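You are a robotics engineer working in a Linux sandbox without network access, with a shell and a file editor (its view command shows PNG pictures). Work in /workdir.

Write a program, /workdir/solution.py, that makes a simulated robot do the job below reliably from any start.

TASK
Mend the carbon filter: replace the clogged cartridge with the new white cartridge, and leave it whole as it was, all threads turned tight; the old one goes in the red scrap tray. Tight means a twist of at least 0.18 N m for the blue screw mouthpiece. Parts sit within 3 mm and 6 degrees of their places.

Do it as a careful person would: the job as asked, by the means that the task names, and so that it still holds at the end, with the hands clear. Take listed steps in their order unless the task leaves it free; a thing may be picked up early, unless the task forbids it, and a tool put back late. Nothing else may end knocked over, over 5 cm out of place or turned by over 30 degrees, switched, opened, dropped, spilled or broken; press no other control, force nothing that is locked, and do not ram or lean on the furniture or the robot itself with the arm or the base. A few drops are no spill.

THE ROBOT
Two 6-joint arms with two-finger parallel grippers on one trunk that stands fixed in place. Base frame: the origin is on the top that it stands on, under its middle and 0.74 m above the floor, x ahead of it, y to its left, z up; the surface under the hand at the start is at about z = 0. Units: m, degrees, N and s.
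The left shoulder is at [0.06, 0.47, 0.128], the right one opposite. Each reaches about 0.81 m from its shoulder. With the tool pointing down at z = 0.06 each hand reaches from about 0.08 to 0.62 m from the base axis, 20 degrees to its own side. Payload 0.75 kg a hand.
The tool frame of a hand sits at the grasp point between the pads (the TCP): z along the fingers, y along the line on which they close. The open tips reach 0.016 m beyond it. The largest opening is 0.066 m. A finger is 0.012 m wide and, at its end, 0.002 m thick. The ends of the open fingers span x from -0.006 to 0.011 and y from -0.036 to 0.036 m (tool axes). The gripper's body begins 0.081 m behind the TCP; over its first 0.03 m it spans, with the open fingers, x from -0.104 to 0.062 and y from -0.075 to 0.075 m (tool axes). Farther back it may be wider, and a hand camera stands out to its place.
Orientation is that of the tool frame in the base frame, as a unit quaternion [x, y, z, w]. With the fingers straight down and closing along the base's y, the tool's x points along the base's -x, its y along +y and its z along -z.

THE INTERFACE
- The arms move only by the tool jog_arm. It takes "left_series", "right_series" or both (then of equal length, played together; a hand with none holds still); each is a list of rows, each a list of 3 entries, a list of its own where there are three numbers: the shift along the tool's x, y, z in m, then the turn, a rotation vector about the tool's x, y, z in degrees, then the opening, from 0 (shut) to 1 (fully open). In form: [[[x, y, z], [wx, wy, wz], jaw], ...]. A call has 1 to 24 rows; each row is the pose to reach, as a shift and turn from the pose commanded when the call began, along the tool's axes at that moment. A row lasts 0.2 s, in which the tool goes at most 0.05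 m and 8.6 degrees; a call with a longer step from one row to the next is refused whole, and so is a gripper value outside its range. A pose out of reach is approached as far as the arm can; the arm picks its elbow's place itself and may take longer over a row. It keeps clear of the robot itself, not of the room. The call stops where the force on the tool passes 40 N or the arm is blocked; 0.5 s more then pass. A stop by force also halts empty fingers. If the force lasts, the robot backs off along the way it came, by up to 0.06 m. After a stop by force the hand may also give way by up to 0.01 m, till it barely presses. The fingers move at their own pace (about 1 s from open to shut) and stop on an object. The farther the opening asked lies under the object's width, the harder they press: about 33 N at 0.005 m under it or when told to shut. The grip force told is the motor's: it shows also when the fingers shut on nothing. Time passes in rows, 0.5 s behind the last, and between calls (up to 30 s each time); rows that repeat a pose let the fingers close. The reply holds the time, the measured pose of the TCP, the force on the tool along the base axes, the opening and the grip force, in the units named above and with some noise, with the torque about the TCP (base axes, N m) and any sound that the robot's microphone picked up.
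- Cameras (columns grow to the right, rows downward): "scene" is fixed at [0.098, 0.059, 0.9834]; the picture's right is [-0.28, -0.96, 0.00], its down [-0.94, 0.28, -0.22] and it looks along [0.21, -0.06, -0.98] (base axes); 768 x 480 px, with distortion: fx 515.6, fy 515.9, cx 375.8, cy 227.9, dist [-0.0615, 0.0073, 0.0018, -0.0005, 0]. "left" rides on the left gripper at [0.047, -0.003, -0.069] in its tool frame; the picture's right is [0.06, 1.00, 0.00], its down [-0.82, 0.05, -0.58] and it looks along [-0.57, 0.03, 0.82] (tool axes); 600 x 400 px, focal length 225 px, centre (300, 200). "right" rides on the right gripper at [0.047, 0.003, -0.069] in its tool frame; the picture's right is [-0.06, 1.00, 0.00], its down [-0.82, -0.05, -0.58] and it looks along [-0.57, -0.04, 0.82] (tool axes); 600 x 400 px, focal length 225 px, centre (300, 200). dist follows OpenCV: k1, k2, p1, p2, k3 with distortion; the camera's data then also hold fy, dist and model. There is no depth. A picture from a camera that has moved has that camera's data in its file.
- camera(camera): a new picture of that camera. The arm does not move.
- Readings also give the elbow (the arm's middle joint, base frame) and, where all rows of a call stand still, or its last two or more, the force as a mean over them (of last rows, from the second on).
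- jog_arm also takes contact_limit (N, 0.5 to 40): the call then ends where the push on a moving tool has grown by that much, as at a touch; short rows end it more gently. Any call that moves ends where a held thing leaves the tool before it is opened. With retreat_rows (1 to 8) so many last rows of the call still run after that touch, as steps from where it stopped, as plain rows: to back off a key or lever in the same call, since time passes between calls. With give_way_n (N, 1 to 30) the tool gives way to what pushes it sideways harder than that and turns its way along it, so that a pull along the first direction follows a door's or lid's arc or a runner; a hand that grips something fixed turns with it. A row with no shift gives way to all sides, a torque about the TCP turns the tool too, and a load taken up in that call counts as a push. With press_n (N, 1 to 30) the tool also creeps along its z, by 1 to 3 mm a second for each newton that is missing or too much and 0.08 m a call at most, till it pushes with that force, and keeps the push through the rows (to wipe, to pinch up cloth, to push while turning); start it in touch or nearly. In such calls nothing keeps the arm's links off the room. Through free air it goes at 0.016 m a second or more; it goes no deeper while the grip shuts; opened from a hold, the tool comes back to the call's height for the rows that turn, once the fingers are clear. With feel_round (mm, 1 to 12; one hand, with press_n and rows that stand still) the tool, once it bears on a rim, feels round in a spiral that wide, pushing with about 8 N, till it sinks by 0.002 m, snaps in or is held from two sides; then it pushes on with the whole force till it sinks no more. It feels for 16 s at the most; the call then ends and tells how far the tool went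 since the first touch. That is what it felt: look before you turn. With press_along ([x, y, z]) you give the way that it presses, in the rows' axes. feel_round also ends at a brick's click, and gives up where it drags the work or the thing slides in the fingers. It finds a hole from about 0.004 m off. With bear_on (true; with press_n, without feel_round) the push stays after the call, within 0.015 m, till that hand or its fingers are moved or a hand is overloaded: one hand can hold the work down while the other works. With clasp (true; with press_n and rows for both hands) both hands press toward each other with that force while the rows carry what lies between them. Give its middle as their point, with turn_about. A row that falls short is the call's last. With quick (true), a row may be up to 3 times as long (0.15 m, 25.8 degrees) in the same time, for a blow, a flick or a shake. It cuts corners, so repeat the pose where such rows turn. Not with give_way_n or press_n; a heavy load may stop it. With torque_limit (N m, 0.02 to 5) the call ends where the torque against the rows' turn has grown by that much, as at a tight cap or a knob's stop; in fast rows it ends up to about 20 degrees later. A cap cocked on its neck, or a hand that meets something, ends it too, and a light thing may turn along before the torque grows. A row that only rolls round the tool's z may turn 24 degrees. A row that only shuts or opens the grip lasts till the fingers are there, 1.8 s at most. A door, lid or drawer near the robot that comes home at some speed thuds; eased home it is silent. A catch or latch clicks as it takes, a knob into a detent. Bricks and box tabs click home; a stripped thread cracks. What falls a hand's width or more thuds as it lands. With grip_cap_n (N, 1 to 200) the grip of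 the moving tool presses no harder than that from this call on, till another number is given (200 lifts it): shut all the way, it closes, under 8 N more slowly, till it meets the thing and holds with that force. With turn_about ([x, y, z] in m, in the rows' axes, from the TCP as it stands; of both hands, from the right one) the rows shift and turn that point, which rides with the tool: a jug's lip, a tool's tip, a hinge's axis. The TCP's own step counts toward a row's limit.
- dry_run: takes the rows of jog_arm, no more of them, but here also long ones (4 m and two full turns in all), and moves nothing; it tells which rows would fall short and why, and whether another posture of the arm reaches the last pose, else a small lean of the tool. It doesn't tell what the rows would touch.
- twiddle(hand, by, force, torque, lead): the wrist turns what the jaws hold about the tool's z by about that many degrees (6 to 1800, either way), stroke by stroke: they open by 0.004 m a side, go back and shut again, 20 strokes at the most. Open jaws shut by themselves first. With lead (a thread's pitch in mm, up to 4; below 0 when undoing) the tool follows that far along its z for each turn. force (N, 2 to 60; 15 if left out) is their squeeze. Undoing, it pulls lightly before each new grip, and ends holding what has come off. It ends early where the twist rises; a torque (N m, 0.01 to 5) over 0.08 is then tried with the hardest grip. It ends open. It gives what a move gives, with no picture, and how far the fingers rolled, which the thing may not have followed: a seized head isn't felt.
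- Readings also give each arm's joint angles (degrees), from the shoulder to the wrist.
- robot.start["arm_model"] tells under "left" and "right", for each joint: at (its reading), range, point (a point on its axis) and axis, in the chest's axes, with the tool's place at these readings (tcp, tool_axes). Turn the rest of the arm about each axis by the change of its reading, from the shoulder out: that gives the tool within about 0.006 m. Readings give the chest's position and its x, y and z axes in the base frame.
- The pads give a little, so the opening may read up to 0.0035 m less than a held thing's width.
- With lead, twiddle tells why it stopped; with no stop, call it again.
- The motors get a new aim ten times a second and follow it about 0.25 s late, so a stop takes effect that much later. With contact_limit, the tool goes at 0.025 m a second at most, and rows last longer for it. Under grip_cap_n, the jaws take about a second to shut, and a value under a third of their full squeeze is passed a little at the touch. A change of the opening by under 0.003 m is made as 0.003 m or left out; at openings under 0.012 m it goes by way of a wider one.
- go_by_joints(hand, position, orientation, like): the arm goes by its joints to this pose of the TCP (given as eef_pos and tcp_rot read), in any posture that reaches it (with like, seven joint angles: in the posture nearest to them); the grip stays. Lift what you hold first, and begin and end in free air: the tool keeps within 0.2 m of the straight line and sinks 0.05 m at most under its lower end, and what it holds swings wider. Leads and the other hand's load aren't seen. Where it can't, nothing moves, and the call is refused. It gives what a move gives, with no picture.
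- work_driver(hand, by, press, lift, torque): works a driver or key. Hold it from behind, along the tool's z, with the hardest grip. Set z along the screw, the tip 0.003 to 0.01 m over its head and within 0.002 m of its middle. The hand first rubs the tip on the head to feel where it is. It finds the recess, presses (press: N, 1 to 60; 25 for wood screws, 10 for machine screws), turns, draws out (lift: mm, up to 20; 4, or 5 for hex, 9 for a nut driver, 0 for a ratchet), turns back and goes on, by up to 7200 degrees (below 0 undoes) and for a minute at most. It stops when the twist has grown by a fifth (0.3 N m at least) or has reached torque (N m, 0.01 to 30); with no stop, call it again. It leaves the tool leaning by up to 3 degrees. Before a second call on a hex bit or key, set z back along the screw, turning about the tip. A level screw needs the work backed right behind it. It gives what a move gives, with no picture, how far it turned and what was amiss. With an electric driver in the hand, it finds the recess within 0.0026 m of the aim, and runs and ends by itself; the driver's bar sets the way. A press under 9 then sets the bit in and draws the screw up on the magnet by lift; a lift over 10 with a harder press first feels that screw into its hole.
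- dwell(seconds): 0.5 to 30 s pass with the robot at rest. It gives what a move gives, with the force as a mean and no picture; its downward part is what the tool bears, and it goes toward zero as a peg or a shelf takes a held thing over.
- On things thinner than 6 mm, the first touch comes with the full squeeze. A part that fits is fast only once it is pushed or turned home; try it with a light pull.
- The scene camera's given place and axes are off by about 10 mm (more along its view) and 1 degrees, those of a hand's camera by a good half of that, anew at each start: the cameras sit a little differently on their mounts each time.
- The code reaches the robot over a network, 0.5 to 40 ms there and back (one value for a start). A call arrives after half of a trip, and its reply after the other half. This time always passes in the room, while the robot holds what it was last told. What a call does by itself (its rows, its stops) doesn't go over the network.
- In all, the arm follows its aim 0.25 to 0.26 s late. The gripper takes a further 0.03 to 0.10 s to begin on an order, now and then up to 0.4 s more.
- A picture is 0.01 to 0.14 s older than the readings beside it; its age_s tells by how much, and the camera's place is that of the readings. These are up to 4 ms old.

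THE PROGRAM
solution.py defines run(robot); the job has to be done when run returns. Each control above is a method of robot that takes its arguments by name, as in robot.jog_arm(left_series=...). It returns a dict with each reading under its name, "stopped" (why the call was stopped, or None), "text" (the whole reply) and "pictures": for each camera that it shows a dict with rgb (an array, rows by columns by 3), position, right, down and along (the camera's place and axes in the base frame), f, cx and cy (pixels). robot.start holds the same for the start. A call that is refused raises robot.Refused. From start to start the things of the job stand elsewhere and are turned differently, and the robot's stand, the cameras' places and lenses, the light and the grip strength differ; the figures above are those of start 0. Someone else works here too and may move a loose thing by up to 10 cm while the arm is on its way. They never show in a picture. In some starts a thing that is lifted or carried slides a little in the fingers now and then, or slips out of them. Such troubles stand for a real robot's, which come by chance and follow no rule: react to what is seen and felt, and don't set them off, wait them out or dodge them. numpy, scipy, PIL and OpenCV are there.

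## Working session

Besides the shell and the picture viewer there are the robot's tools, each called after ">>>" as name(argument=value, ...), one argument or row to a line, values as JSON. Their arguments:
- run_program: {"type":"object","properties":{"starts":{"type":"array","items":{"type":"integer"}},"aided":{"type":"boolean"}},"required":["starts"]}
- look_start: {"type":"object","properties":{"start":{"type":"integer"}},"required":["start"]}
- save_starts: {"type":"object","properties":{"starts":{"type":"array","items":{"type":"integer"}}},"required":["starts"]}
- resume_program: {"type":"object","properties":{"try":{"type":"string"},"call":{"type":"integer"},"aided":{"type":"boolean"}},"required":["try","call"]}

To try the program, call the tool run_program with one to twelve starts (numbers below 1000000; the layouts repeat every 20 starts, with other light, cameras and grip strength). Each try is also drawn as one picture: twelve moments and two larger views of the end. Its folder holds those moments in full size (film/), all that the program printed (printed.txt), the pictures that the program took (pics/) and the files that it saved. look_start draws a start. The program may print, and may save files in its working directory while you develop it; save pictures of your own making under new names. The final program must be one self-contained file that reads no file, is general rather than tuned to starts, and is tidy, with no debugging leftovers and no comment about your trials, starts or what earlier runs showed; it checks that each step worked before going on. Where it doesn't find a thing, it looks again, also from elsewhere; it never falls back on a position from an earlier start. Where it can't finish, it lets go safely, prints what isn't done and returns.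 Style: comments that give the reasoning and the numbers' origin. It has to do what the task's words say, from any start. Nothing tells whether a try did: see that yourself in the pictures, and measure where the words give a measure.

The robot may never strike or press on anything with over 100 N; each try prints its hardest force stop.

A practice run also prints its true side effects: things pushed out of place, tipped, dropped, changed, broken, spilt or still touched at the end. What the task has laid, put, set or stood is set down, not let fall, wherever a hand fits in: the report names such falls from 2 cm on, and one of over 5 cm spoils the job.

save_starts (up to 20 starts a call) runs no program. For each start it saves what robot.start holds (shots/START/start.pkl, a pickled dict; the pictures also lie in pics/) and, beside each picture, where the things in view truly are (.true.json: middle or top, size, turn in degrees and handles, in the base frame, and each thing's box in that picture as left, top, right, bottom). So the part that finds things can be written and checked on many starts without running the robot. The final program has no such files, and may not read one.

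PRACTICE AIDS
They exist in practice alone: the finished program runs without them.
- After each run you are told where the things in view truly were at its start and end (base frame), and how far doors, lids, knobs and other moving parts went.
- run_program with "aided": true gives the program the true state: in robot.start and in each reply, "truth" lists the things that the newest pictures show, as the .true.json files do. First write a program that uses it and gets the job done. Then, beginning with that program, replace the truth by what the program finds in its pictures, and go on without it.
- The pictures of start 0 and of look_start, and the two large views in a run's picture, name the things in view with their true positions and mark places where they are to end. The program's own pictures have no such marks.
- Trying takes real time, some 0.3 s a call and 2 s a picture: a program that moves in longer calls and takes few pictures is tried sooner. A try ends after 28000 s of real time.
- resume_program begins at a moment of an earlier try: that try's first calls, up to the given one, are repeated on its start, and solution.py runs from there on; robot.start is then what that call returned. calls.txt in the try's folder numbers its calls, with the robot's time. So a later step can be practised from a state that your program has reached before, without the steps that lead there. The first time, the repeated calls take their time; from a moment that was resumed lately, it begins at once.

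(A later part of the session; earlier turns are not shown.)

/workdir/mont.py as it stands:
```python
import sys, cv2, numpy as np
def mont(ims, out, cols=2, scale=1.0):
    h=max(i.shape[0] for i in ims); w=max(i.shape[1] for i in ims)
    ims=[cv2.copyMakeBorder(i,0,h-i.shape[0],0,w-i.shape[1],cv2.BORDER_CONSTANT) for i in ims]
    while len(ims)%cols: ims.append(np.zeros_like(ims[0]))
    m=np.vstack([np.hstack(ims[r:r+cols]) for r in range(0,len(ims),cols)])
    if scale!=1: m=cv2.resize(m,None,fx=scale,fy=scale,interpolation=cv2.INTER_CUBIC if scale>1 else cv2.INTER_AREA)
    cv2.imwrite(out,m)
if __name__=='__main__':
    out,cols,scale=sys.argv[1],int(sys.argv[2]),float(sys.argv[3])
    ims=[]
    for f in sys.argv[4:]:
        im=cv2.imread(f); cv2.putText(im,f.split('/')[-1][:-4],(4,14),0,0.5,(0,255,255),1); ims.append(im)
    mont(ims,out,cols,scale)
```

>>> run_program(
  starts=[0],
  aided=true,
)

```text
start 0: the program ran to its end; ended at 280 s after 80 calls; force stops 0; side effects: none; picture: runs/008_start0/film.png
truly, at the start (base frame, m): white cartridge middle [0.273, -0.193, 0.031], turned 171.0 degrees; glass filter dome middle [0.355, 0.052, 0.065], turned -90.0 degrees; blue screw mouthpiece middle [0.355, 0.052, 0.121], turned -90.0 degrees; scrap top [0.315, 0.287, 0.015], turned -90.0 degrees; steel filter foot middle [0.366, 0.052, 0.064], turned -90.0 degrees; red scrap tray middle [0.315, 0.287, 0.02], turned -90.0 degrees; green work board middle [0.465, 0.052, 0.006], turned -90.0 degrees; filter leaflet middle [0.622, 0.052, 0.144], turned -90.0 degrees
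truly, at the end (base frame, m): glass filter dome middle [0.355, 0.053, 0.065], turned -90.0 degrees; blue screw mouthpiece middle [0.355, 0.053, 0.123], turned -52.0 degrees; scrap top [0.315, 0.287, 0.015], turned -90.0 degrees; steel filter foot middle [0.366, 0.054, 0.064], turned -90.0 degrees; green work board middle [0.465, 0.052, 0.006], turned -90.0 degrees; filter leaflet middle [0.622, 0.052, 0.144], turned -90.0 degrees; red scrap tray middle [0.315, 0.287, 0.02], turned -90.0 degrees
```

```bash
cd /workdir; cat > show.py <<'EOF'
import sys,pickle,glob,cv2,numpy as np
from mont import mont
# show.py run cols scale crop(x0,y0,x1,y1|-) idx...
run=sorted(glob.glob(f'runs/*{sys.argv[1]}*'))[-1]
P=pickle.load(open(run+'/pics.pkl','rb'))
cols,scale=int(sys.argv[2]),float(sys.argv[3]); crop=[0,0,600,400] if sys.argv[4]=='-' else list(map(int,sys.argv[4].split(',')))
sel=[]
for a in sys.argv[5:]:
    if ':' in a: lo,hi=a.split(':'); sel+=list(range(len(P)))[int(lo or 0):int(hi) if hi else None]
    elif a.lstrip('-').isdigit(): sel.append(int(a)%len(P))
    else: sel+=[i for i,p in enumerate(P) if p['tag']==a]
ims=[]
for i in sel:
    im=P[i]['pic']['rgb'][crop[1]:crop[3],crop[0]:crop[2],::-1]
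    im=cv2.resize(im,None,fx=scale,fy=scale,interpolation=cv2.INTER_CUBIC if scale>1 else cv2.INTER_AREA)
    for E in P[i].get('marks',[]):
        for e in E: cv2.circle(im,tuple(((np.array(e)-crop[:2]+.5)*scale-.5).round().astype(int)),1,(0,0,255),-1)
    cv2.putText(im,f"{i} {P[i]['tag']} {P[i]['arm'][0]}",(4,14),0,0.5,(0,255,255),1); ims.append(im)
mont(ims,'v/m.png',cols)
EOF
cat runs/008_start0/log.txt; python3 show.py 008 3 0.85 - 9:
```

```text
mount [ 0.0492 -0.0027 -0.06  ] 0.6527777777777778
cal [-1.09 -0.38 -0.22  3.04  1.38  4.83 -0.37 -2.34 -0.55 -6.94 -4.9  -0.43 -3.02  5.11  0.01] [(45, 36), (52, 36), (50, 36), (52, 36), (55, 36), (54, 36), (44, 36), (47, 36), (46, 36)] 0.4559114158478523
grip 0.7 0.046 0.0
settle 16 [-0.6, -1.0, 1.2] [0.1, -0.2, 1.5] [ 0.4 -0.5  1.9] 0.19
settle 14 [0.1, -0.1, -1.0] [-0.5, 0.3, -1.0] [ 0.3 -0.7 -1.1] 0.11
  |time: 161.6 | left_eef_pos: [0.3554, 0.0487, 0.1204] | left_tcp_rot: [0.751, -0.66, 0.013, -0.023] | left_wrist_force: [1.3, -0.8, -0.6] | left_mean force: [0.0, -0.5, 0.15] | left_torque: [0.03, -0.05, 0.01] | left_grip_width: 0.046 | left_grasp_force: 0.1 | left_joint angles: [56.1, 32.9, 0.0, 62.5, -3.0, 83.8, 153.7] | fingers rolled: -358.0 | strokes: 7
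pos [ -0.2302   0.1009 124.2696]
  truth [('white car', [0.273, -0.193, 0.031], 171.0, 0), ('glass fil', [0.355, 0.053, 0.065], -90.0, 0), ('blue scre', [0.355, 0.053, 0.122], -94.0, 0), ('steel fil', [0.366, 0.053, 0.064], -90.0, 0)]
  |time: 225.6 | left_eef_pos: [0.3551, 0.0492, 0.1208] | left_tcp_rot: [0.738, -0.674, 0.012, -0.024] | left_wrist_force: [-0.1, 0.7, -0.3] | left_mean force: [0.14, -0.47, 0.27] | left_torque: [0.03, -0.09, -0.02] | left_grip_width: 0.0658 | left_grasp_force: 0.1 | left_joint angles: [56.1, 32.8, 0.0, 62.5, -3.0, 83.9, 151.6] | fingers rolled: -257.0 | strokes: 5
pos [ -0.5439   0.6025 124.659 ]
  truth [('white car', [0.273, -0.193, 0.031], 171.0, 0), ('glass fil', [0.354, 0.053, 0.065], -90.0, 0), ('blue scre', [0.354, 0.053, 0.123], 162.0, 0), ('steel fil', [0.366, 0.053, 0.064], -90.0, 0)]
  |time: 276.3 | left_eef_pos: [0.3543, 0.0506, 0.1628] | left_tcp_rot: [-0.675, 0.738, -0.003, 0.024] | left_wrist_force: [-7.0, 10.5, -5.8] | left_torque: [-0.23, -0.26, -0.01] | left_grip_width: 0.066 | left_grasp_force: 0.1 | left_joint angles: [56.0, 32.9, 0.0, 54.3, -2.8, 92.8, 140.8] | stopped: the force on the tool changed by as much as was asked; the commanded pose is now the measured one | fingers rolled: -152.0 | strokes: 3
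pos [ -1.6329   2.2735 166.7458]
  truth [('white car', [0.273, -0.193, 0.031], 171.0, 0), ('glass fil', [0.355, 0.053, 0.065], -90.0, 0), ('blue scre', [0.355, 0.053, 0.123], -52.0, 0), ('steel fil', [0.366, 0.054, 0.064], -90.0, 0)]
  |time: 280.4 | left_eef_pos: [0.355, 0.0508, 0.1638] | left_tcp_rot: [-0.675, 0.737, -0.004, 0.024] | left_wrist_force: [-2.2, 4.2, -2.4] | left_mean force: [-2.64, 4.81, -2.61] | left_torque: [-0.06, 0.06, 0.01] | left_grip_width: 0.0 | left_grasp_force: 0.0 | left_joint angles: [56.0, 32.9, 0.0, 54.1, -2.8, 92.9, 140.7] | fingers rolled: 0.0 | strokes: 0 | stopped: the jaws are shut, and hold nothing
pos [ -0.9386   2.4808 167.7356]
  truth [('white car', [0.273, -0.193, 0.031], 171.0, 0), ('glass fil', [0.355, 0.053, 0.065], -90.0, 0), ('blue scre', [0.355, 0.053, 0.123], -52.0, 0), ('steel fil', [0.366, 0.054, 0.064], -90.0, 0)]
```

View /workdir/v/m.png

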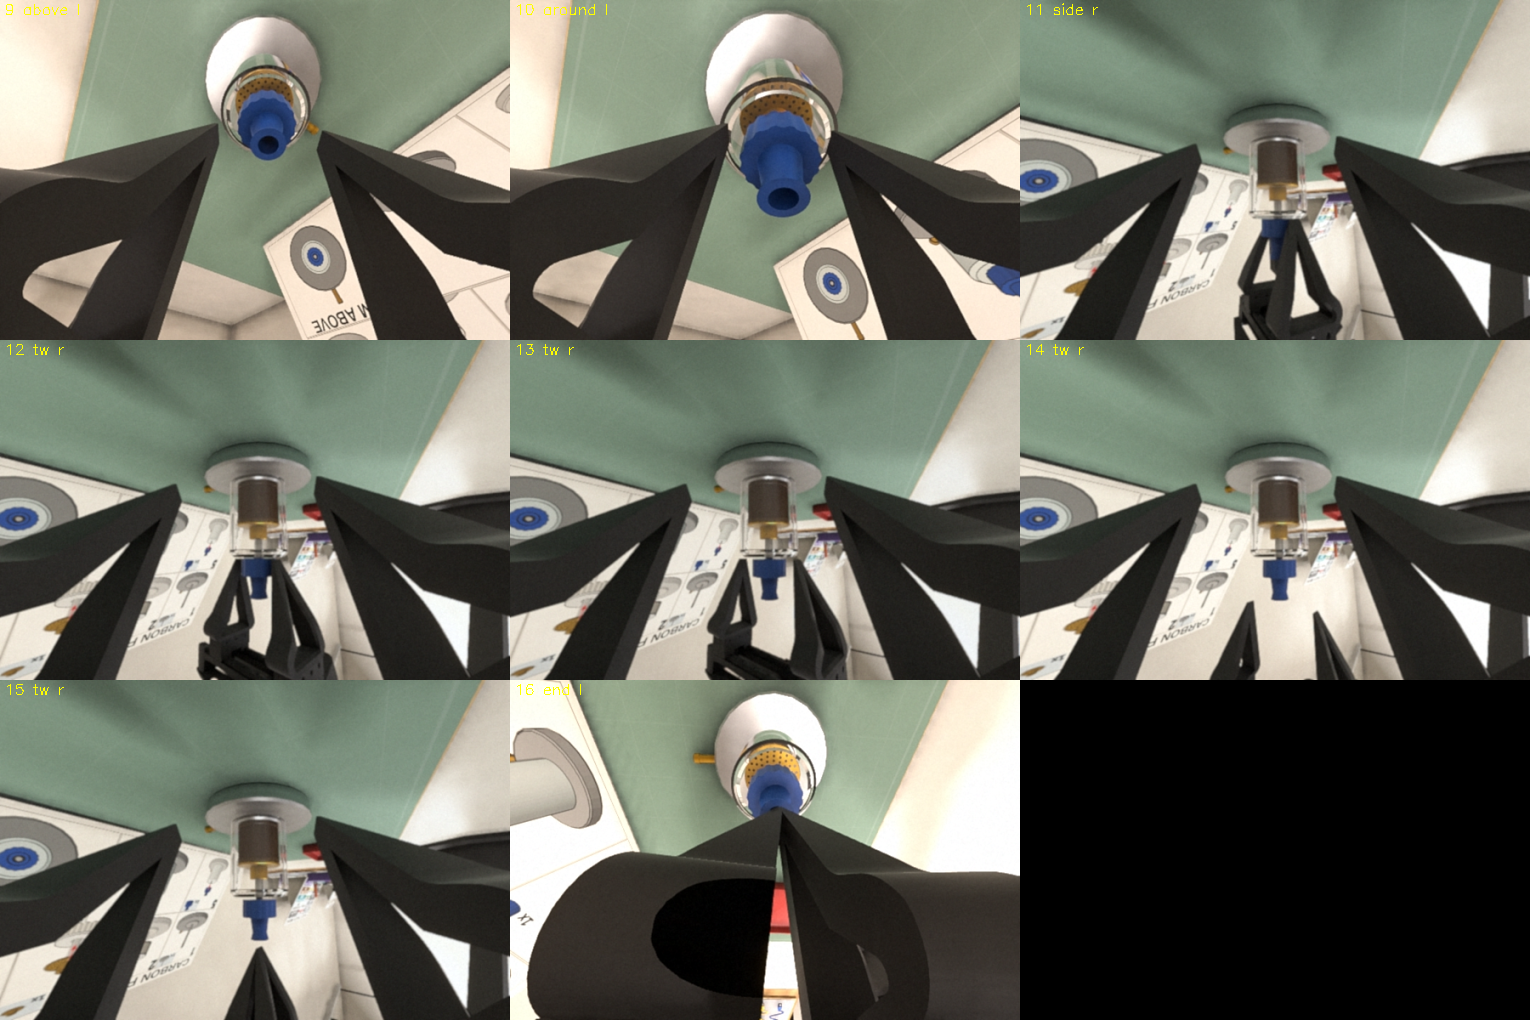

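```bash
cd /workdir && ls && cat lib.py
```

```text
ana1.pkl
ana1.py
ana2.py
ana3.py
ana4.pkl
ana4.py
ana5.py
base.py
exp.py
kin.py
lib.py
mont.py
pics
plot.py
runs
shots
show.py
solution.py
start0
v
vis.py
import numpy as np, cv2, pickle
from scipy.optimize import least_squares
from scipy.spatial.transform import Rotation as Rot
UP=np.array([0,0,1.]); DOWN=np.diag([-1.,1,-1])
def rv(v): return cv2.Rodrigues(np.asarray(v,float))[0]
def rotvec(R): return Rot.from_matrix(R).as_rotvec()
def Rz(d): return rv([0,0,np.radians(d)])
def Ry(d): return rv([0,np.radians(d),0])
LOGF=open('log.txt','w')
def log(*a):
    with np.printoptions(suppress=True,precision=4,linewidth=200): print(*a,file=LOGF,flush=True)
IDX=[0,1,3,4,5,6]
class Kin:
    def __init__(s,start,name):
        m=start['arm_model'][name]
        s.q0=np.radians(np.array(m['at'])[IDX])
        s.pts=np.array(m['point'])[IDX]+start['chest position']
        s.ax=np.array(m['axis'])[IDX]; s.ax/=np.linalg.norm(s.ax,axis=1)[:,None]
        s.p0=np.array(m['tcp'])+start['chest position']
        s.R0=Rot.from_matrix(np.array(m['tool_axes']).T).as_matrix()
    def fk(s,q,jac=False):
        R=np.eye(3); t=np.zeros(3); A=[];P=[]
        for i in range(6):
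            A.append(R@s.ax[i]); P.append(R@s.pts[i]+t)
            Ri=rv(s.ax[i]*(q[i]-s.q0[i]))
            t=t+R@(s.pts[i]-Ri@s.pts[i]); R=R@Ri
        p=R@s.p0+t; R=R@s.R0
        if not jac: return p,R
        A=np.array(A);P=np.array(P)
        return p,R,np.vstack([np.cross(A,p-P).T,A.T])
    def ik(s,p,R,q):
        q=np.array(q,float)
        for _ in range(60):
            pp,RR,J=s.fk(q,True)
            e=np.r_[p-pp,Rot.from_matrix(R@RR.T).as_rotvec()]
            if np.abs(e).max()<1e-7: break
            d=np.linalg.solve(J.T@J+1e-7*np.eye(6),J.T@e)
            q+=d*min(1,0.3/np.abs(d).max())
        return q
class View:
    def __init__(s,pic):
        s.rgb=pic['rgb'].astype(np.float32)
        s.p=np.array(pic['position'],float)
        s.R=Rot.from_matrix(np.array([pic['right'],pic['down'],pic['along']],float).T).as_matrix()
        s.f=pic['f']; s.c=np.array([pic['cx'],pic['cy']],float)-0.5
        r,g,b=cv2.split(cv2.GaussianBlur(s.rgb,(0,0),0.7)); t=r+g+b+30
        s.green=(g-r)/t; s.blue=(b-r)/t; s.lum=np.log(t); s.yellow=-s.blue
    def px(s,P):
        Q=(np.asarray(P)-s.p)@s.R
        return s.c+s.f*Q[...,:2]/Q[...,2:]
    def ray(s,uv):
        uv=np.asarray(uv,float)
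        d=np.concatenate([(uv-s.c)/s.f,np.ones(uv.shape[:-1]+(1,))],-1)@s.R.T
        return d/np.linalg.norm(d,axis=-1,keepdims=True)
    def on_plane(s,uv,z):
        d=s.ray(uv); return s.p+d*((z-s.p[2])/d[...,2:])
def sample(img,uv):
    uv=np.asarray(uv,np.float32); sh=uv.shape[:-1]; uv=uv.reshape(-1,sh[-1],2)
    return cv2.remap(img,uv[...,0],uv[...,1],cv2.INTER_LINEAR,borderMode=cv2.BORDER_REPLICATE).reshape(sh+img.shape[2:])
def ring(c,r,n=72,axis=(0,0,1.)):
    a=np.linspace(0,2*np.pi,n,endpoint=False); z=np.array(axis)/np.linalg.norm(axis)
    x=np.cross([0,1,0],z); x/=np.linalg.norm(x); y=np.cross(z,x)
    return np.asarray(c)+r*(np.outer(np.cos(a),x)+np.outer(np.sin(a),y))
def normals(uv):
    t=np.roll(uv,-1,0)-np.roll(uv,1,0); n=np.c_[t[:,1],-t[:,0]]; n/=np.linalg.norm(n,axis=1)[:,None]
    return n*np.sign(np.sum(n*(uv-uv.mean(0))))
def edges(img,uv,n,reach):
    t=np.arange(-reach-1,reach+1.01,0.5); tan=np.c_[-n[:,1],n[:,0]]
    P=uv[:,None]+t[None,:,None]*n[:,None]
    prof=sum(sample(img,P+k*tan[:,None]) for k in (-1,0,1))/3
    g=prof[:,4:]-prof[:,:-4]; t=t[2:-2]
    k=np.clip(g.argmax(1),1,len(t)-2); i=np.arange(len(k))
    a,b,c=g[i,k-1],g[i,k],g[i,k+1]
    off=t[k]+0.5*np.clip(0.5*(a-c)/np.minimum(a-2*b+c,-1e-9),-1,1)
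    E=uv+off[:,None]*n
    h,w=img.shape
    ok=(b>=a)&(b>=c)&(E[:,0]>2)&(E[:,0]<w-3)&(E[:,1]>2)&(E[:,1]<h-3)
    return E,np.where(ok,b,0)
def seek(v,img,c,r,reach,cap,scales=(1,),axis=(0,0,1.),n=48):
    uv=v.px(ring(c,r,n,axis)); nn=normals(uv); m=v.px(c)
    d=np.arange(-reach,reach+.1,1.0); G=np.stack(np.meshgrid(d,d),-1).reshape(-1,1,2)
    best=(-9,)
    for k in scales:
        P=m+(uv-m)*k+G
        sc=np.clip((sample(img,P+1.5*nn)-sample(img,P-1.5*nn))/cap,-0.3,1).mean(1)
        i=sc.argmax()
        if sc[i]>best[0]: best=(sc[i],m+G[i,0],k)
    sc,m,k=best; ray=v.ray(m); depth=(c-v.p)@v.R[:,2]/k
    return v.p+ray*depth/(ray@v.R[:,2]),sc
def circle_res(v,E,c,r,axis=(0,0,1.)):
    axis=np.asarray(axis)
    def f(E):
        d=v.ray(E); P=v.p+d*(((c-v.p)@axis)/(d@axis))[:,None]
        return np.linalg.norm(P-c,axis=1)-r
    f0=f(E); g=np.hypot(f(E+[.1,0])-f0,f(E+[0,.1])-f0)*10
    return f0/g
def fit_circle(v,img,c,r,least,axis=(0,0,1.),n=72,reaches=(5,3,2)):
    for reach in reaches:
        uv=v.px(ring(c,r,n,axis)); E,g=edges(img,uv,normals(uv),reach); E=E[g>least]
        if len(E)<8: return c,E
        c=least_squares(lambda x:circle_res(v,E,x,r,axis),c,loss='cauchy',f_scale=0.5,x_scale=0.001).x
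    return c,E[np.abs(circle_res(v,E,c,r,axis))<1]
class Cam(View):
    def __init__(s,p,R): s.p=p; s.R=R; s.f=225.4; s.c=np.array([299.5,199.5])
FINGER=np.array([[[19.26,53.37,-30],[9.57,34.68,16]],[[9.57,33,16],[-.18,33,16]],[[-.18,33,16],[-17.73,37.69,-35]]])/1000
FINGER[...,0]-=0.0013
FINGER=np.r_[FINGER,FINGER[:,::-1]*[1,-1,1]]
def fit_mount(v,t,M):
    cam=lambda x:Cam(t+x[:3]/1000,rv(np.radians(x[3:]))@M)
    def lines(x):
        uv=cam(x).px(FINGER); d=uv[:,1]-uv[:,0]; N=np.c_[-d[:,1],d[:,0]]; N/=np.linalg.norm(N,axis=1)[:,None]
        f=np.linspace(.1,.9,12)[None,:,None]
        return (uv[:,:1]*(1-f)+uv[:,1:]*f).reshape(-1,2),np.repeat(N,12,0)
    best=(-9,)
    g=np.arange(-34,35,2.); G=np.stack(np.meshgrid(g,g),-1).reshape(-1,1,2)
    for dz in range(-12,13,2):
        P,N=lines(np.array([0,0,dz,0,0,0.]))
        sc=np.clip((sample(v.lum,P+G+4*N)-sample(v.lum,P+G-4*N))/.4,-.3,1).mean(1); i=sc.argmax()
        if sc[i]>best[0]: best=(sc[i],P+G[i],N)
    _,P,N=best; x=np.zeros(6)
    for reach in (8,4,2):
        E,g=edges(v.lum,P,N,reach); ok=g>0.1
        def res(x):
            P,N=lines(x); return np.r_[np.sum((E-P)*N,1)[ok],x[:3]/12,x[3:]/1.2]
        x=least_squares(res,x,loss='soft_l1',f_scale=.4).x; P,N=lines(x)
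    return cam(x),np.mean(np.abs(res(x)[:-6])<.7)*ok.mean()
BAND=np.radians([0.12,0.8,0.45,0.22,0.3,0.2])
FOOT_R,FOOT_Z,BORE_R,TIP_Z=0.0546,0.0255,0.0045,0.139
PICS=[]
class Arm:
    def __init__(s, robot, name):
        s.robot=robot; s.name=name; s.k=Kin(robot.start,name); s.side=1 if name=='left' else -1
        s.jaw=1.0; s.q=s.k.q0; s.x=np.zeros(7); sg=s.side
        s.t=np.array([.0473,-.0028*sg,-.0688]); s.M=Rot.from_matrix(np.array([[.06*sg,.9982,0],[-.817,.049*sg,-.5745],[-.5735,.0345*sg,.8185]]).T).as_matrix()
        s.base=s.k.pts[0]*[1,1,0]
        s.take(robot.start); s.qc=s.q.copy(); s.n=np.zeros(6)
    def fk(s,q,x=None):
        x=s.x if x is None else x
        p,R=s.k.fk(q+np.radians(x[:6])); return p+UP*x[6]/1000,R
    def ik(s,p,R,q):
        d=np.radians(s.x[:6]); return s.k.ik(p-UP*s.x[6]/1000,R,q+d)-d
    def take(s,r):
        s.r=r
        s.q=s.k.ik(np.array(r[s.name+'_eef_pos']), Rot.from_quat(r[s.name+'_tcp_rot']).as_matrix(),np.radians(np.array(r[s.name+'_joint angles'])[IDX]))
        s.p,s.R=s.fk(s.q); s.width=r[s.name+'_grip_width']; s.force=np.array(r[s.name+'_wrist_force'])
    def play(s,Q,**kw):
        p0,R0=s.k.fk(s.qc); rows=[]
        for q in Q:
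            p,R=s.k.fk(q)
            rows.append([list(R0.T@(p-p0)),list(np.degrees(rotvec(R0.T@R))),s.jaw])
        r=s.robot.jog_arm(**{s.name+'_series':rows},**kw)
        s.qc=Q[-1].copy(); s.take(r)
        if r['stopped']: log('STOP',r['stopped'])
        return r
    def move(s,p,R,step=0.03,hold=1,tol=np.radians([.08,.12,.12,.12,.12,.2]),**kw):
        p=np.array(p,float)
        w=rotvec(R@s.R.T)
        n=int(max(1,np.ceil(np.linalg.norm(p-s.p)/step),np.ceil(np.degrees(np.linalg.norm(w))/6.5)))
        q=s.q; q0=q.copy(); Q=[]; sg=np.zeros(6); ref=q.copy()
        for k in range(1,n+1):
            q=s.ik(s.p+(p-s.p)*k/n,rv(w*k/n)@s.R,q)
            go=np.abs(q-ref)>tol
            sg[go]=np.sign(q-ref)[go]; ref[go]=q[go]
            lag=s.n+sg*BAND
            if k==1 and n>1: Q.append(q0+lag)
            Q.append(ref+lag)
        Q+=[Q[-1]]*hold
        while Q:
            r=s.play(Q[:24],**kw); Q=Q[24:]
            if r['stopped']: return r
        s.n+=np.where(sg!=0,0.6*(s.qc-s.q-sg*BAND-s.n),0)
        return r
    def relax(s): s.play([s.q+s.n])
    def go(s,p,R,tol=0.002,**kw):
        for i in range(4):
            s.move(p,R,**kw)
            if np.linalg.norm(s.p[:2]-p[:2])<tol and abs(s.p[2]-p[2])<1.5*tol: break
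        s.relax()
    def settle(s,p,R,tol=0.0003,ztol=0.001):
        p=np.array(p,float); s.go(p,R,tol=0.0015); H=[]
        for i in range(16):
            e=p-s.p; H.append((e*1000).round(1).tolist())
            if np.linalg.norm(e[:2])<tol and abs(e[2])<ztol: break
            J=s.k.fk(s.q+np.radians(s.x[:6]),True)[2]
            w=BAND*[1,1,1,.7,.7,1]
            W=np.array([1,1,.5,.03,.03,.01])
            A=J*W[:,None]*w
            u=np.linalg.solve(A.T@A+2e-8*np.eye(6),A.T@(np.r_[e,rotvec(R@s.R.T)]*W))
            push=np.clip(5*u*w/BAND,-1,1)*BAND*[1.2,.7,.8,.8,.8,.8]
            s.play([s.q+s.n+push]*6)
        s.relax()
        log('settle',len(H),H[0],H[len(H)//2],((p-s.p)*1000).round(1),np.degrees(np.linalg.norm(rotvec(R@s.R.T))).round(2))
    def grip(s,jaw,**kw):
        s.jaw=jaw; r=s.play([s.qc],**kw); log('grip',jaw,s.width,r[s.name+'_grasp_force']); return r
    def look(s,tag=''):
        r=s.robot.camera(camera=s.name); v=View(r['pictures'][s.name])
        v.p,v.R=s.p+s.R@s.t,s.R@s.M; v.q=s.q.copy(); s.truth={t['name']:t for t in r.get('truth',[])}
        PICS.append(dict(tag=tag,arm=s.name,pic=r['pictures'][s.name],p=v.p,R=v.R,tcp=s.p,tR=s.R,q=v.q,truth=s.truth,width=s.width))
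        return v
    def aim(s,c,roll=0,tilt=0):
        u=c-s.base; return Rz(np.degrees(np.arctan2(u[1],u[0])))@Ry(-tilt)@Rz(roll)@DOWN
def calibrate(A,c):
    c=np.r_[c[:2],0]; u=(c-A.base)/np.linalg.norm(c-A.base); w=np.cross(UP,u); O=[]; z=np.zeros(15)
    def cam(z,q):
        p,R=A.fk(q,z[:7]); return Cam(p+R@(t+z[9:12]/1000),R@rv(np.radians(z[12:15]))@M)
    def res(z):
        r=[z[:6]/1.5,z[6:9]/[2,8,8],z[9:12]/.3,z[12:15]/.1]; cc=c+np.r_[z[7:9],0]/1000
        for q,E,E2 in O:
            v=cam(z,q); r+=[circle_res(v,E,cc+UP*FOOT_Z,FOOT_R),circle_res(v,E2,cc+UP*TIP_Z,BORE_R)]
        return np.concatenate(r)
    for rad,tan,h,roll,tilt in [(-.03,0,.2,0,0),(-.05,0,.23,0,0),(-.03,.04,.18,0,0),(-.07,0,.19,0,20),(-.09,0,.15,0,0),(-.03,-.04,.18,0,0),(-.005,0,.172,-70,0),(-.005,0,.172,70,0),(0,0,.165,0,0)]:
        cc=c+np.r_[z[7:9],0]/1000
        A.go(cc+rad*u+tan*w+UP*h,A.aim(cc,roll,tilt),tol=0.01); v=A.look('cal')
        if not O:
            m,good=fit_mount(v,A.t,A.M); t,M=m.p,m.R; log('mount',t,good); k=cam(z,A.q); v.p,v.R=k.p,k.R
        far=12 if O else 45
        f1,sc=seek(v,v.green,cc+UP*FOOT_Z,FOOT_R,far,0.04,(0.94,0.97,1,1.03,1.06)); _,E=fit_circle(v,v.green,f1,FOOT_R,0.02)
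        B=np.log(cv2.GaussianBlur(v.rgb[...,2],(0,0),0.7)+10)
        t1,sc2=seek(v,B+np.minimum(cv2.GaussianBlur(v.blue,(0,0),3),0.15)*5,cc+UP*TIP_Z,BORE_R,far,0.5,(0.9,1,1.1))
        _,E2=fit_circle(v,B,t1,BORE_R,0.15,n=36,reaches=(3,2))
        if len(E2)<30 or sc2<.7: E2=E2[:0]
        if len(E)<25: E=E[:0]
        O.append((A.q.copy(),E,E2))
        z=least_squares(res,z,loss='soft_l1',f_scale=.5,max_nfev=15).x
        A.x=z[:7]; A.t=t+z[9:12]/1000; A.M=rv(np.radians(z[12:15]))@M; A.take(A.r)
    log('cal',z.round(2),[(len(o[1]),len(o[2])) for o in O],res(z)[15:].std())
    return c+np.r_[z[7:9],0]/1000
def say(r,*names):
    log('  truth',[(t['name'][:9],t['centre'],t['yaw'],t['tilt']) for t in r.get('truth',[]) if 'centre' in t and not any(k in t['name'] for k in ('board','leaflet','tray'))])
def text(r,arm): log('  |'+' | '.join(l for l in r['text'].split('\n') if not l.startswith(('chest','left_' if arm=='right' else 'right_')) and 'elbow' not in l))
```

```bash
cd /workdir && cat exp.py && cat show.py && ls runs && cat shots/0/pics/*scene.true.json
```

```text
def run(robot):
  try:
    T={t['name']:t for t in robot.start['truth']}
    L=Arm(robot,'left'); Rr=Arm(robot,'right')
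    c=np.array(T['glass filter dome']['centre']); c[2]=0
    A,B=(L,Rr) if c[1]>0 else (Rr,L)
    B.move([0.22,0.27*B.side,0.25],DOWN)
    c=calibrate(A,c)
    R=A.aim(c)
    A.grip(0.7)
    A.settle(c+UP*0.16,R); A.look('above')
    A.settle(c+UP*0.1215,R); A.look('around')
    cb=c.copy(); u=(cb-B.base)/np.linalg.norm(cb-B.base)
    B.go(cb-0.13*u+UP*0.16,B.aim(cb,0,45),tol=0.01); B.go(cb-0.11*u+UP*0.09,B.aim(cb,0,45),tol=0.01); B.look('side')
    for i in range(4):
        r=robot.twiddle(hand=A.name,by=-360,lead=-1.5,force=20); text(r,A.name); A.take(r); log('pos',(A.p-c)*1000)
        B.look('tw'); say(dict(truth=list(B.truth.values())))
        if 'come off' in r['text'] or 'came off' in r['text']: break
    A.look('end')
  finally:
    pickle.dump(PICS,open('pics.pkl','wb'))
import sys,pickle,glob,cv2,numpy as np
from mont import mont
# show.py run cols scale crop(x0,y0,x1,y1|-) idx...
run=sorted(glob.glob(f'runs/*{sys.argv[1]}*'))[-1]
P=pickle.load(open(run+'/pics.pkl','rb'))
cols,scale=int(sys.argv[2]),float(sys.argv[3]); crop=[0,0,600,400] if sys.argv[4]=='-' else list(map(int,sys.argv[4].split(',')))
sel=[]
for a in sys.argv[5:]:
    if ':' in a: lo,hi=a.split(':'); sel+=list(range(len(P)))[int(lo or 0):int(hi) if hi else None]
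    elif a.lstrip('-').isdigit(): sel.append(int(a)%len(P))
    else: sel+=[i for i,p in enumerate(P) if p['tag']==a]
ims=[]
for i in sel:
    im=P[i]['pic']['rgb'][crop[1]:crop[3],crop[0]:crop[2],::-1]
    im=cv2.resize(im,None,fx=scale,fy=scale,interpolation=cv2.INTER_CUBIC if scale>1 else cv2.INTER_AREA)
    for E in P[i].get('marks',[]):
        for e in E: cv2.circle(im,tuple(((np.array(e)-crop[:2]+.5)*scale-.5).round().astype(int)),1,(0,0,255),-1)
    cv2.putText(im,f"{i} {P[i]['tag']} {P[i]['arm'][0]}",(4,14),0,0.5,(0,255,255),1); ims.append(im)
mont(ims,'v/m.png',cols)
002_start0
003_start0
003_start1
003_start2
004_start0
005_start0
005_start1
005_start14
005_start4
006_start0
007_start0
007_start1
007_start14
007_start3
007_start4
008_start0
{"time_s": 0.0, "things": [{"name": "white cartridge", "centre": [0.273, -0.193, 0.031], "size": [0.042, 0.042, 0.04], "yaw": 171.0, "tilt": 0, "foot_top_z": [0.011, 0.051], "box": [454, 200, 480, 226]}, {"name": "glass filter dome", "centre": [0.355, 0.052, 0.065], "size": [0.058, 0.056, 0.076], "yaw": -90.0, "tilt": 0, "foot_top_z": [0.027, 0.103], "box": [313, 184, 347, 223]}, {"name": "blue screw mouthpiece", "centre": [0.355, 0.052, 0.121], "size": [0.032, 0.03, 0.036], "yaw": -90.0, "tilt": 0, "foot_top_z": [0.103, 0.139], "box": [318, 186, 338, 207]}, {"name": "scrap", "top": [0.315, 0.287, 0.015], "size": [0.114, 0.089], "yaw": -90.0}, {"name": "steel filter foot", "centre": [0.366, 0.052, 0.064], "size": [0.11, 0.13, 0.105], "yaw": -90.0, "tilt": 0, "foot_top_z": [0.011, 0.116], "box": [303, 173, 361, 239]}, {"name": "red scrap tray", "centre": [0.315, 0.287, 0.02], "size": [0.12, 0.095, 0.018], "yaw": -90.0, "tilt": 0, "foot_top_z": [0.011, 0.029], "box": [182, 231, 254, 296]}, {"name": "green work board", "centre":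 [0.465, 0.052, 0.006], "size": [0.72, 0.52, 0.011], "yaw": -90.0, "tilt": 0, "foot_top_z": [0.0, 0.011], "box": [118, 9, 531, 340]}, {"name": "filter leaflet", "centre": [0.622, 0.052, 0.144], "size": [0.42, 0.193, 0.265], "yaw": -90.0, "tilt": 0, "foot_top_z": [0.011, 0.276], "box": [135, -33, 403, 155]}]}
```

```bash
cd /workdir && cat runs/008_start0/log.txt | cut -c1-900; ls runs/008_start0; python3 show.py 008 3 1 - 0 around side tw end
```

```text
mount [ 0.0492 -0.0027 -0.06  ] 0.6527777777777778
cal [-1.09 -0.38 -0.22  3.04  1.38  4.83 -0.37 -2.34 -0.55 -6.94 -4.9  -0.43 -3.02  5.11  0.01] [(45, 36), (52, 36), (50, 36), (52, 36), (55, 36), (54, 36), (44, 36), (47, 36), (46, 36)] 0.4559114158478523
grip 0.7 0.046 0.0
settle 16 [-0.6, -1.0, 1.2] [0.1, -0.2, 1.5] [ 0.4 -0.5  1.9] 0.19
settle 14 [0.1, -0.1, -1.0] [-0.5, 0.3, -1.0] [ 0.3 -0.7 -1.1] 0.11
  |time: 161.6 | left_eef_pos: [0.3554, 0.0487, 0.1204] | left_tcp_rot: [0.751, -0.66, 0.013, -0.023] | left_wrist_force: [1.3, -0.8, -0.6] | left_mean force: [0.0, -0.5, 0.15] | left_torque: [0.03, -0.05, 0.01] | left_grip_width: 0.046 | left_grasp_force: 0.1 | left_joint angles: [56.1, 32.9, 0.0, 62.5, -3.0, 83.8, 153.7] | fingers rolled: -358.0 | strokes: 7
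pos [ -0.2302   0.1009 124.2696]
  truth [('white car', [0.273, -0.193, 0.031], 171.0, 0), ('glass fil', [0.355, 0.053, 0.065], -90.0, 0), ('blue scre', [0.355, 0.053, 0.122], -94.0, 0), ('steel fil', [0.366, 0.053, 0.064], -90.0, 0)]
  |time: 225.6 | left_eef_pos: [0.3551, 0.0492, 0.1208] | left_tcp_rot: [0.738, -0.674, 0.012, -0.024] | left_wrist_force: [-0.1, 0.7, -0.3] | left_mean force: [0.14, -0.47, 0.27] | left_torque: [0.03, -0.09, -0.02] | left_grip_width: 0.0658 | left_grasp_force: 0.1 | left_joint angles: [56.1, 32.8, 0.0, 62.5, -3.0, 83.9, 151.6] | fingers rolled: -257.0 | strokes: 5
pos [ -0.5439   0.6025 124.659 ]
  truth [('white car', [0.273, -0.193, 0.031], 171.0, 0), ('glass fil', [0.354, 0.053, 0.065], -90.0, 0), ('blue scre', [0.354, 0.053, 0.123], 162.0, 0), ('steel fil', [0.366, 0.053, 0.064], -90.0, 0)]
  |time: 276.3 | left_eef_pos: [0.3543, 0.0506, 0.1628] | left_tcp_rot: [-0.675, 0.738, -0.003, 0.024] | left_wrist_force: [-7.0, 10.5, -5.8] | left_torque: [-0.23, -0.26, -0.01] | left_grip_width: 0.066 | left_grasp_force: 0.1 | left_joint angles: [56.0, 32.9, 0.0, 54.3, -2.8, 92.8, 140.8] | stopped: the force on the tool changed by as much as was asked; the commanded pose is now the measured one | fingers rolled: -152.0 | strokes: 3
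pos [ -1.6329   2.2735 166.7458]
  truth [('white car', [0.273, -0.193, 0.031], 171.0, 0), ('glass fil', [0.355, 0.053, 0.065], -90.0, 0), ('blue scre', [0.355, 0.053, 0.123], -52.0, 0), ('steel fil', [0.366, 0.054, 0.064], -90.0, 0)]
  |time: 280.4 | left_eef_pos: [0.355, 0.0508, 0.1638] | left_tcp_rot: [-0.675, 0.737, -0.004, 0.024] | left_wrist_force: [-2.2, 4.2, -2.4] | left_mean force: [-2.64, 4.81, -2.61] | left_torque: [-0.06, 0.06, 0.01] | left_grip_width: 0.0 | left_grasp_force: 0.0 | left_joint angles: [56.0, 32.9, 0.0, 54.1, -2.8, 92.9, 140.7] | fingers rolled: 0.0 | strokes: 0 | stopped: the jaws are shut, and hold nothing
pos [ -0.9386   2.4808 167.7356]
  truth [('white car', [0.273, -0.193, 0.031], 171.0, 0), ('glass fil', [0.355, 0.053, 0.065], -90.0, 0), ('blue scre', [0.355, 0.053, 0.123], -52.0, 0), ('steel fil', [0.366, 0.054, 0.064], -90.0, 0)]
calls.txt
film
film.png
log.txt
pics
pics.pkl
printed.txt
solution.py
```

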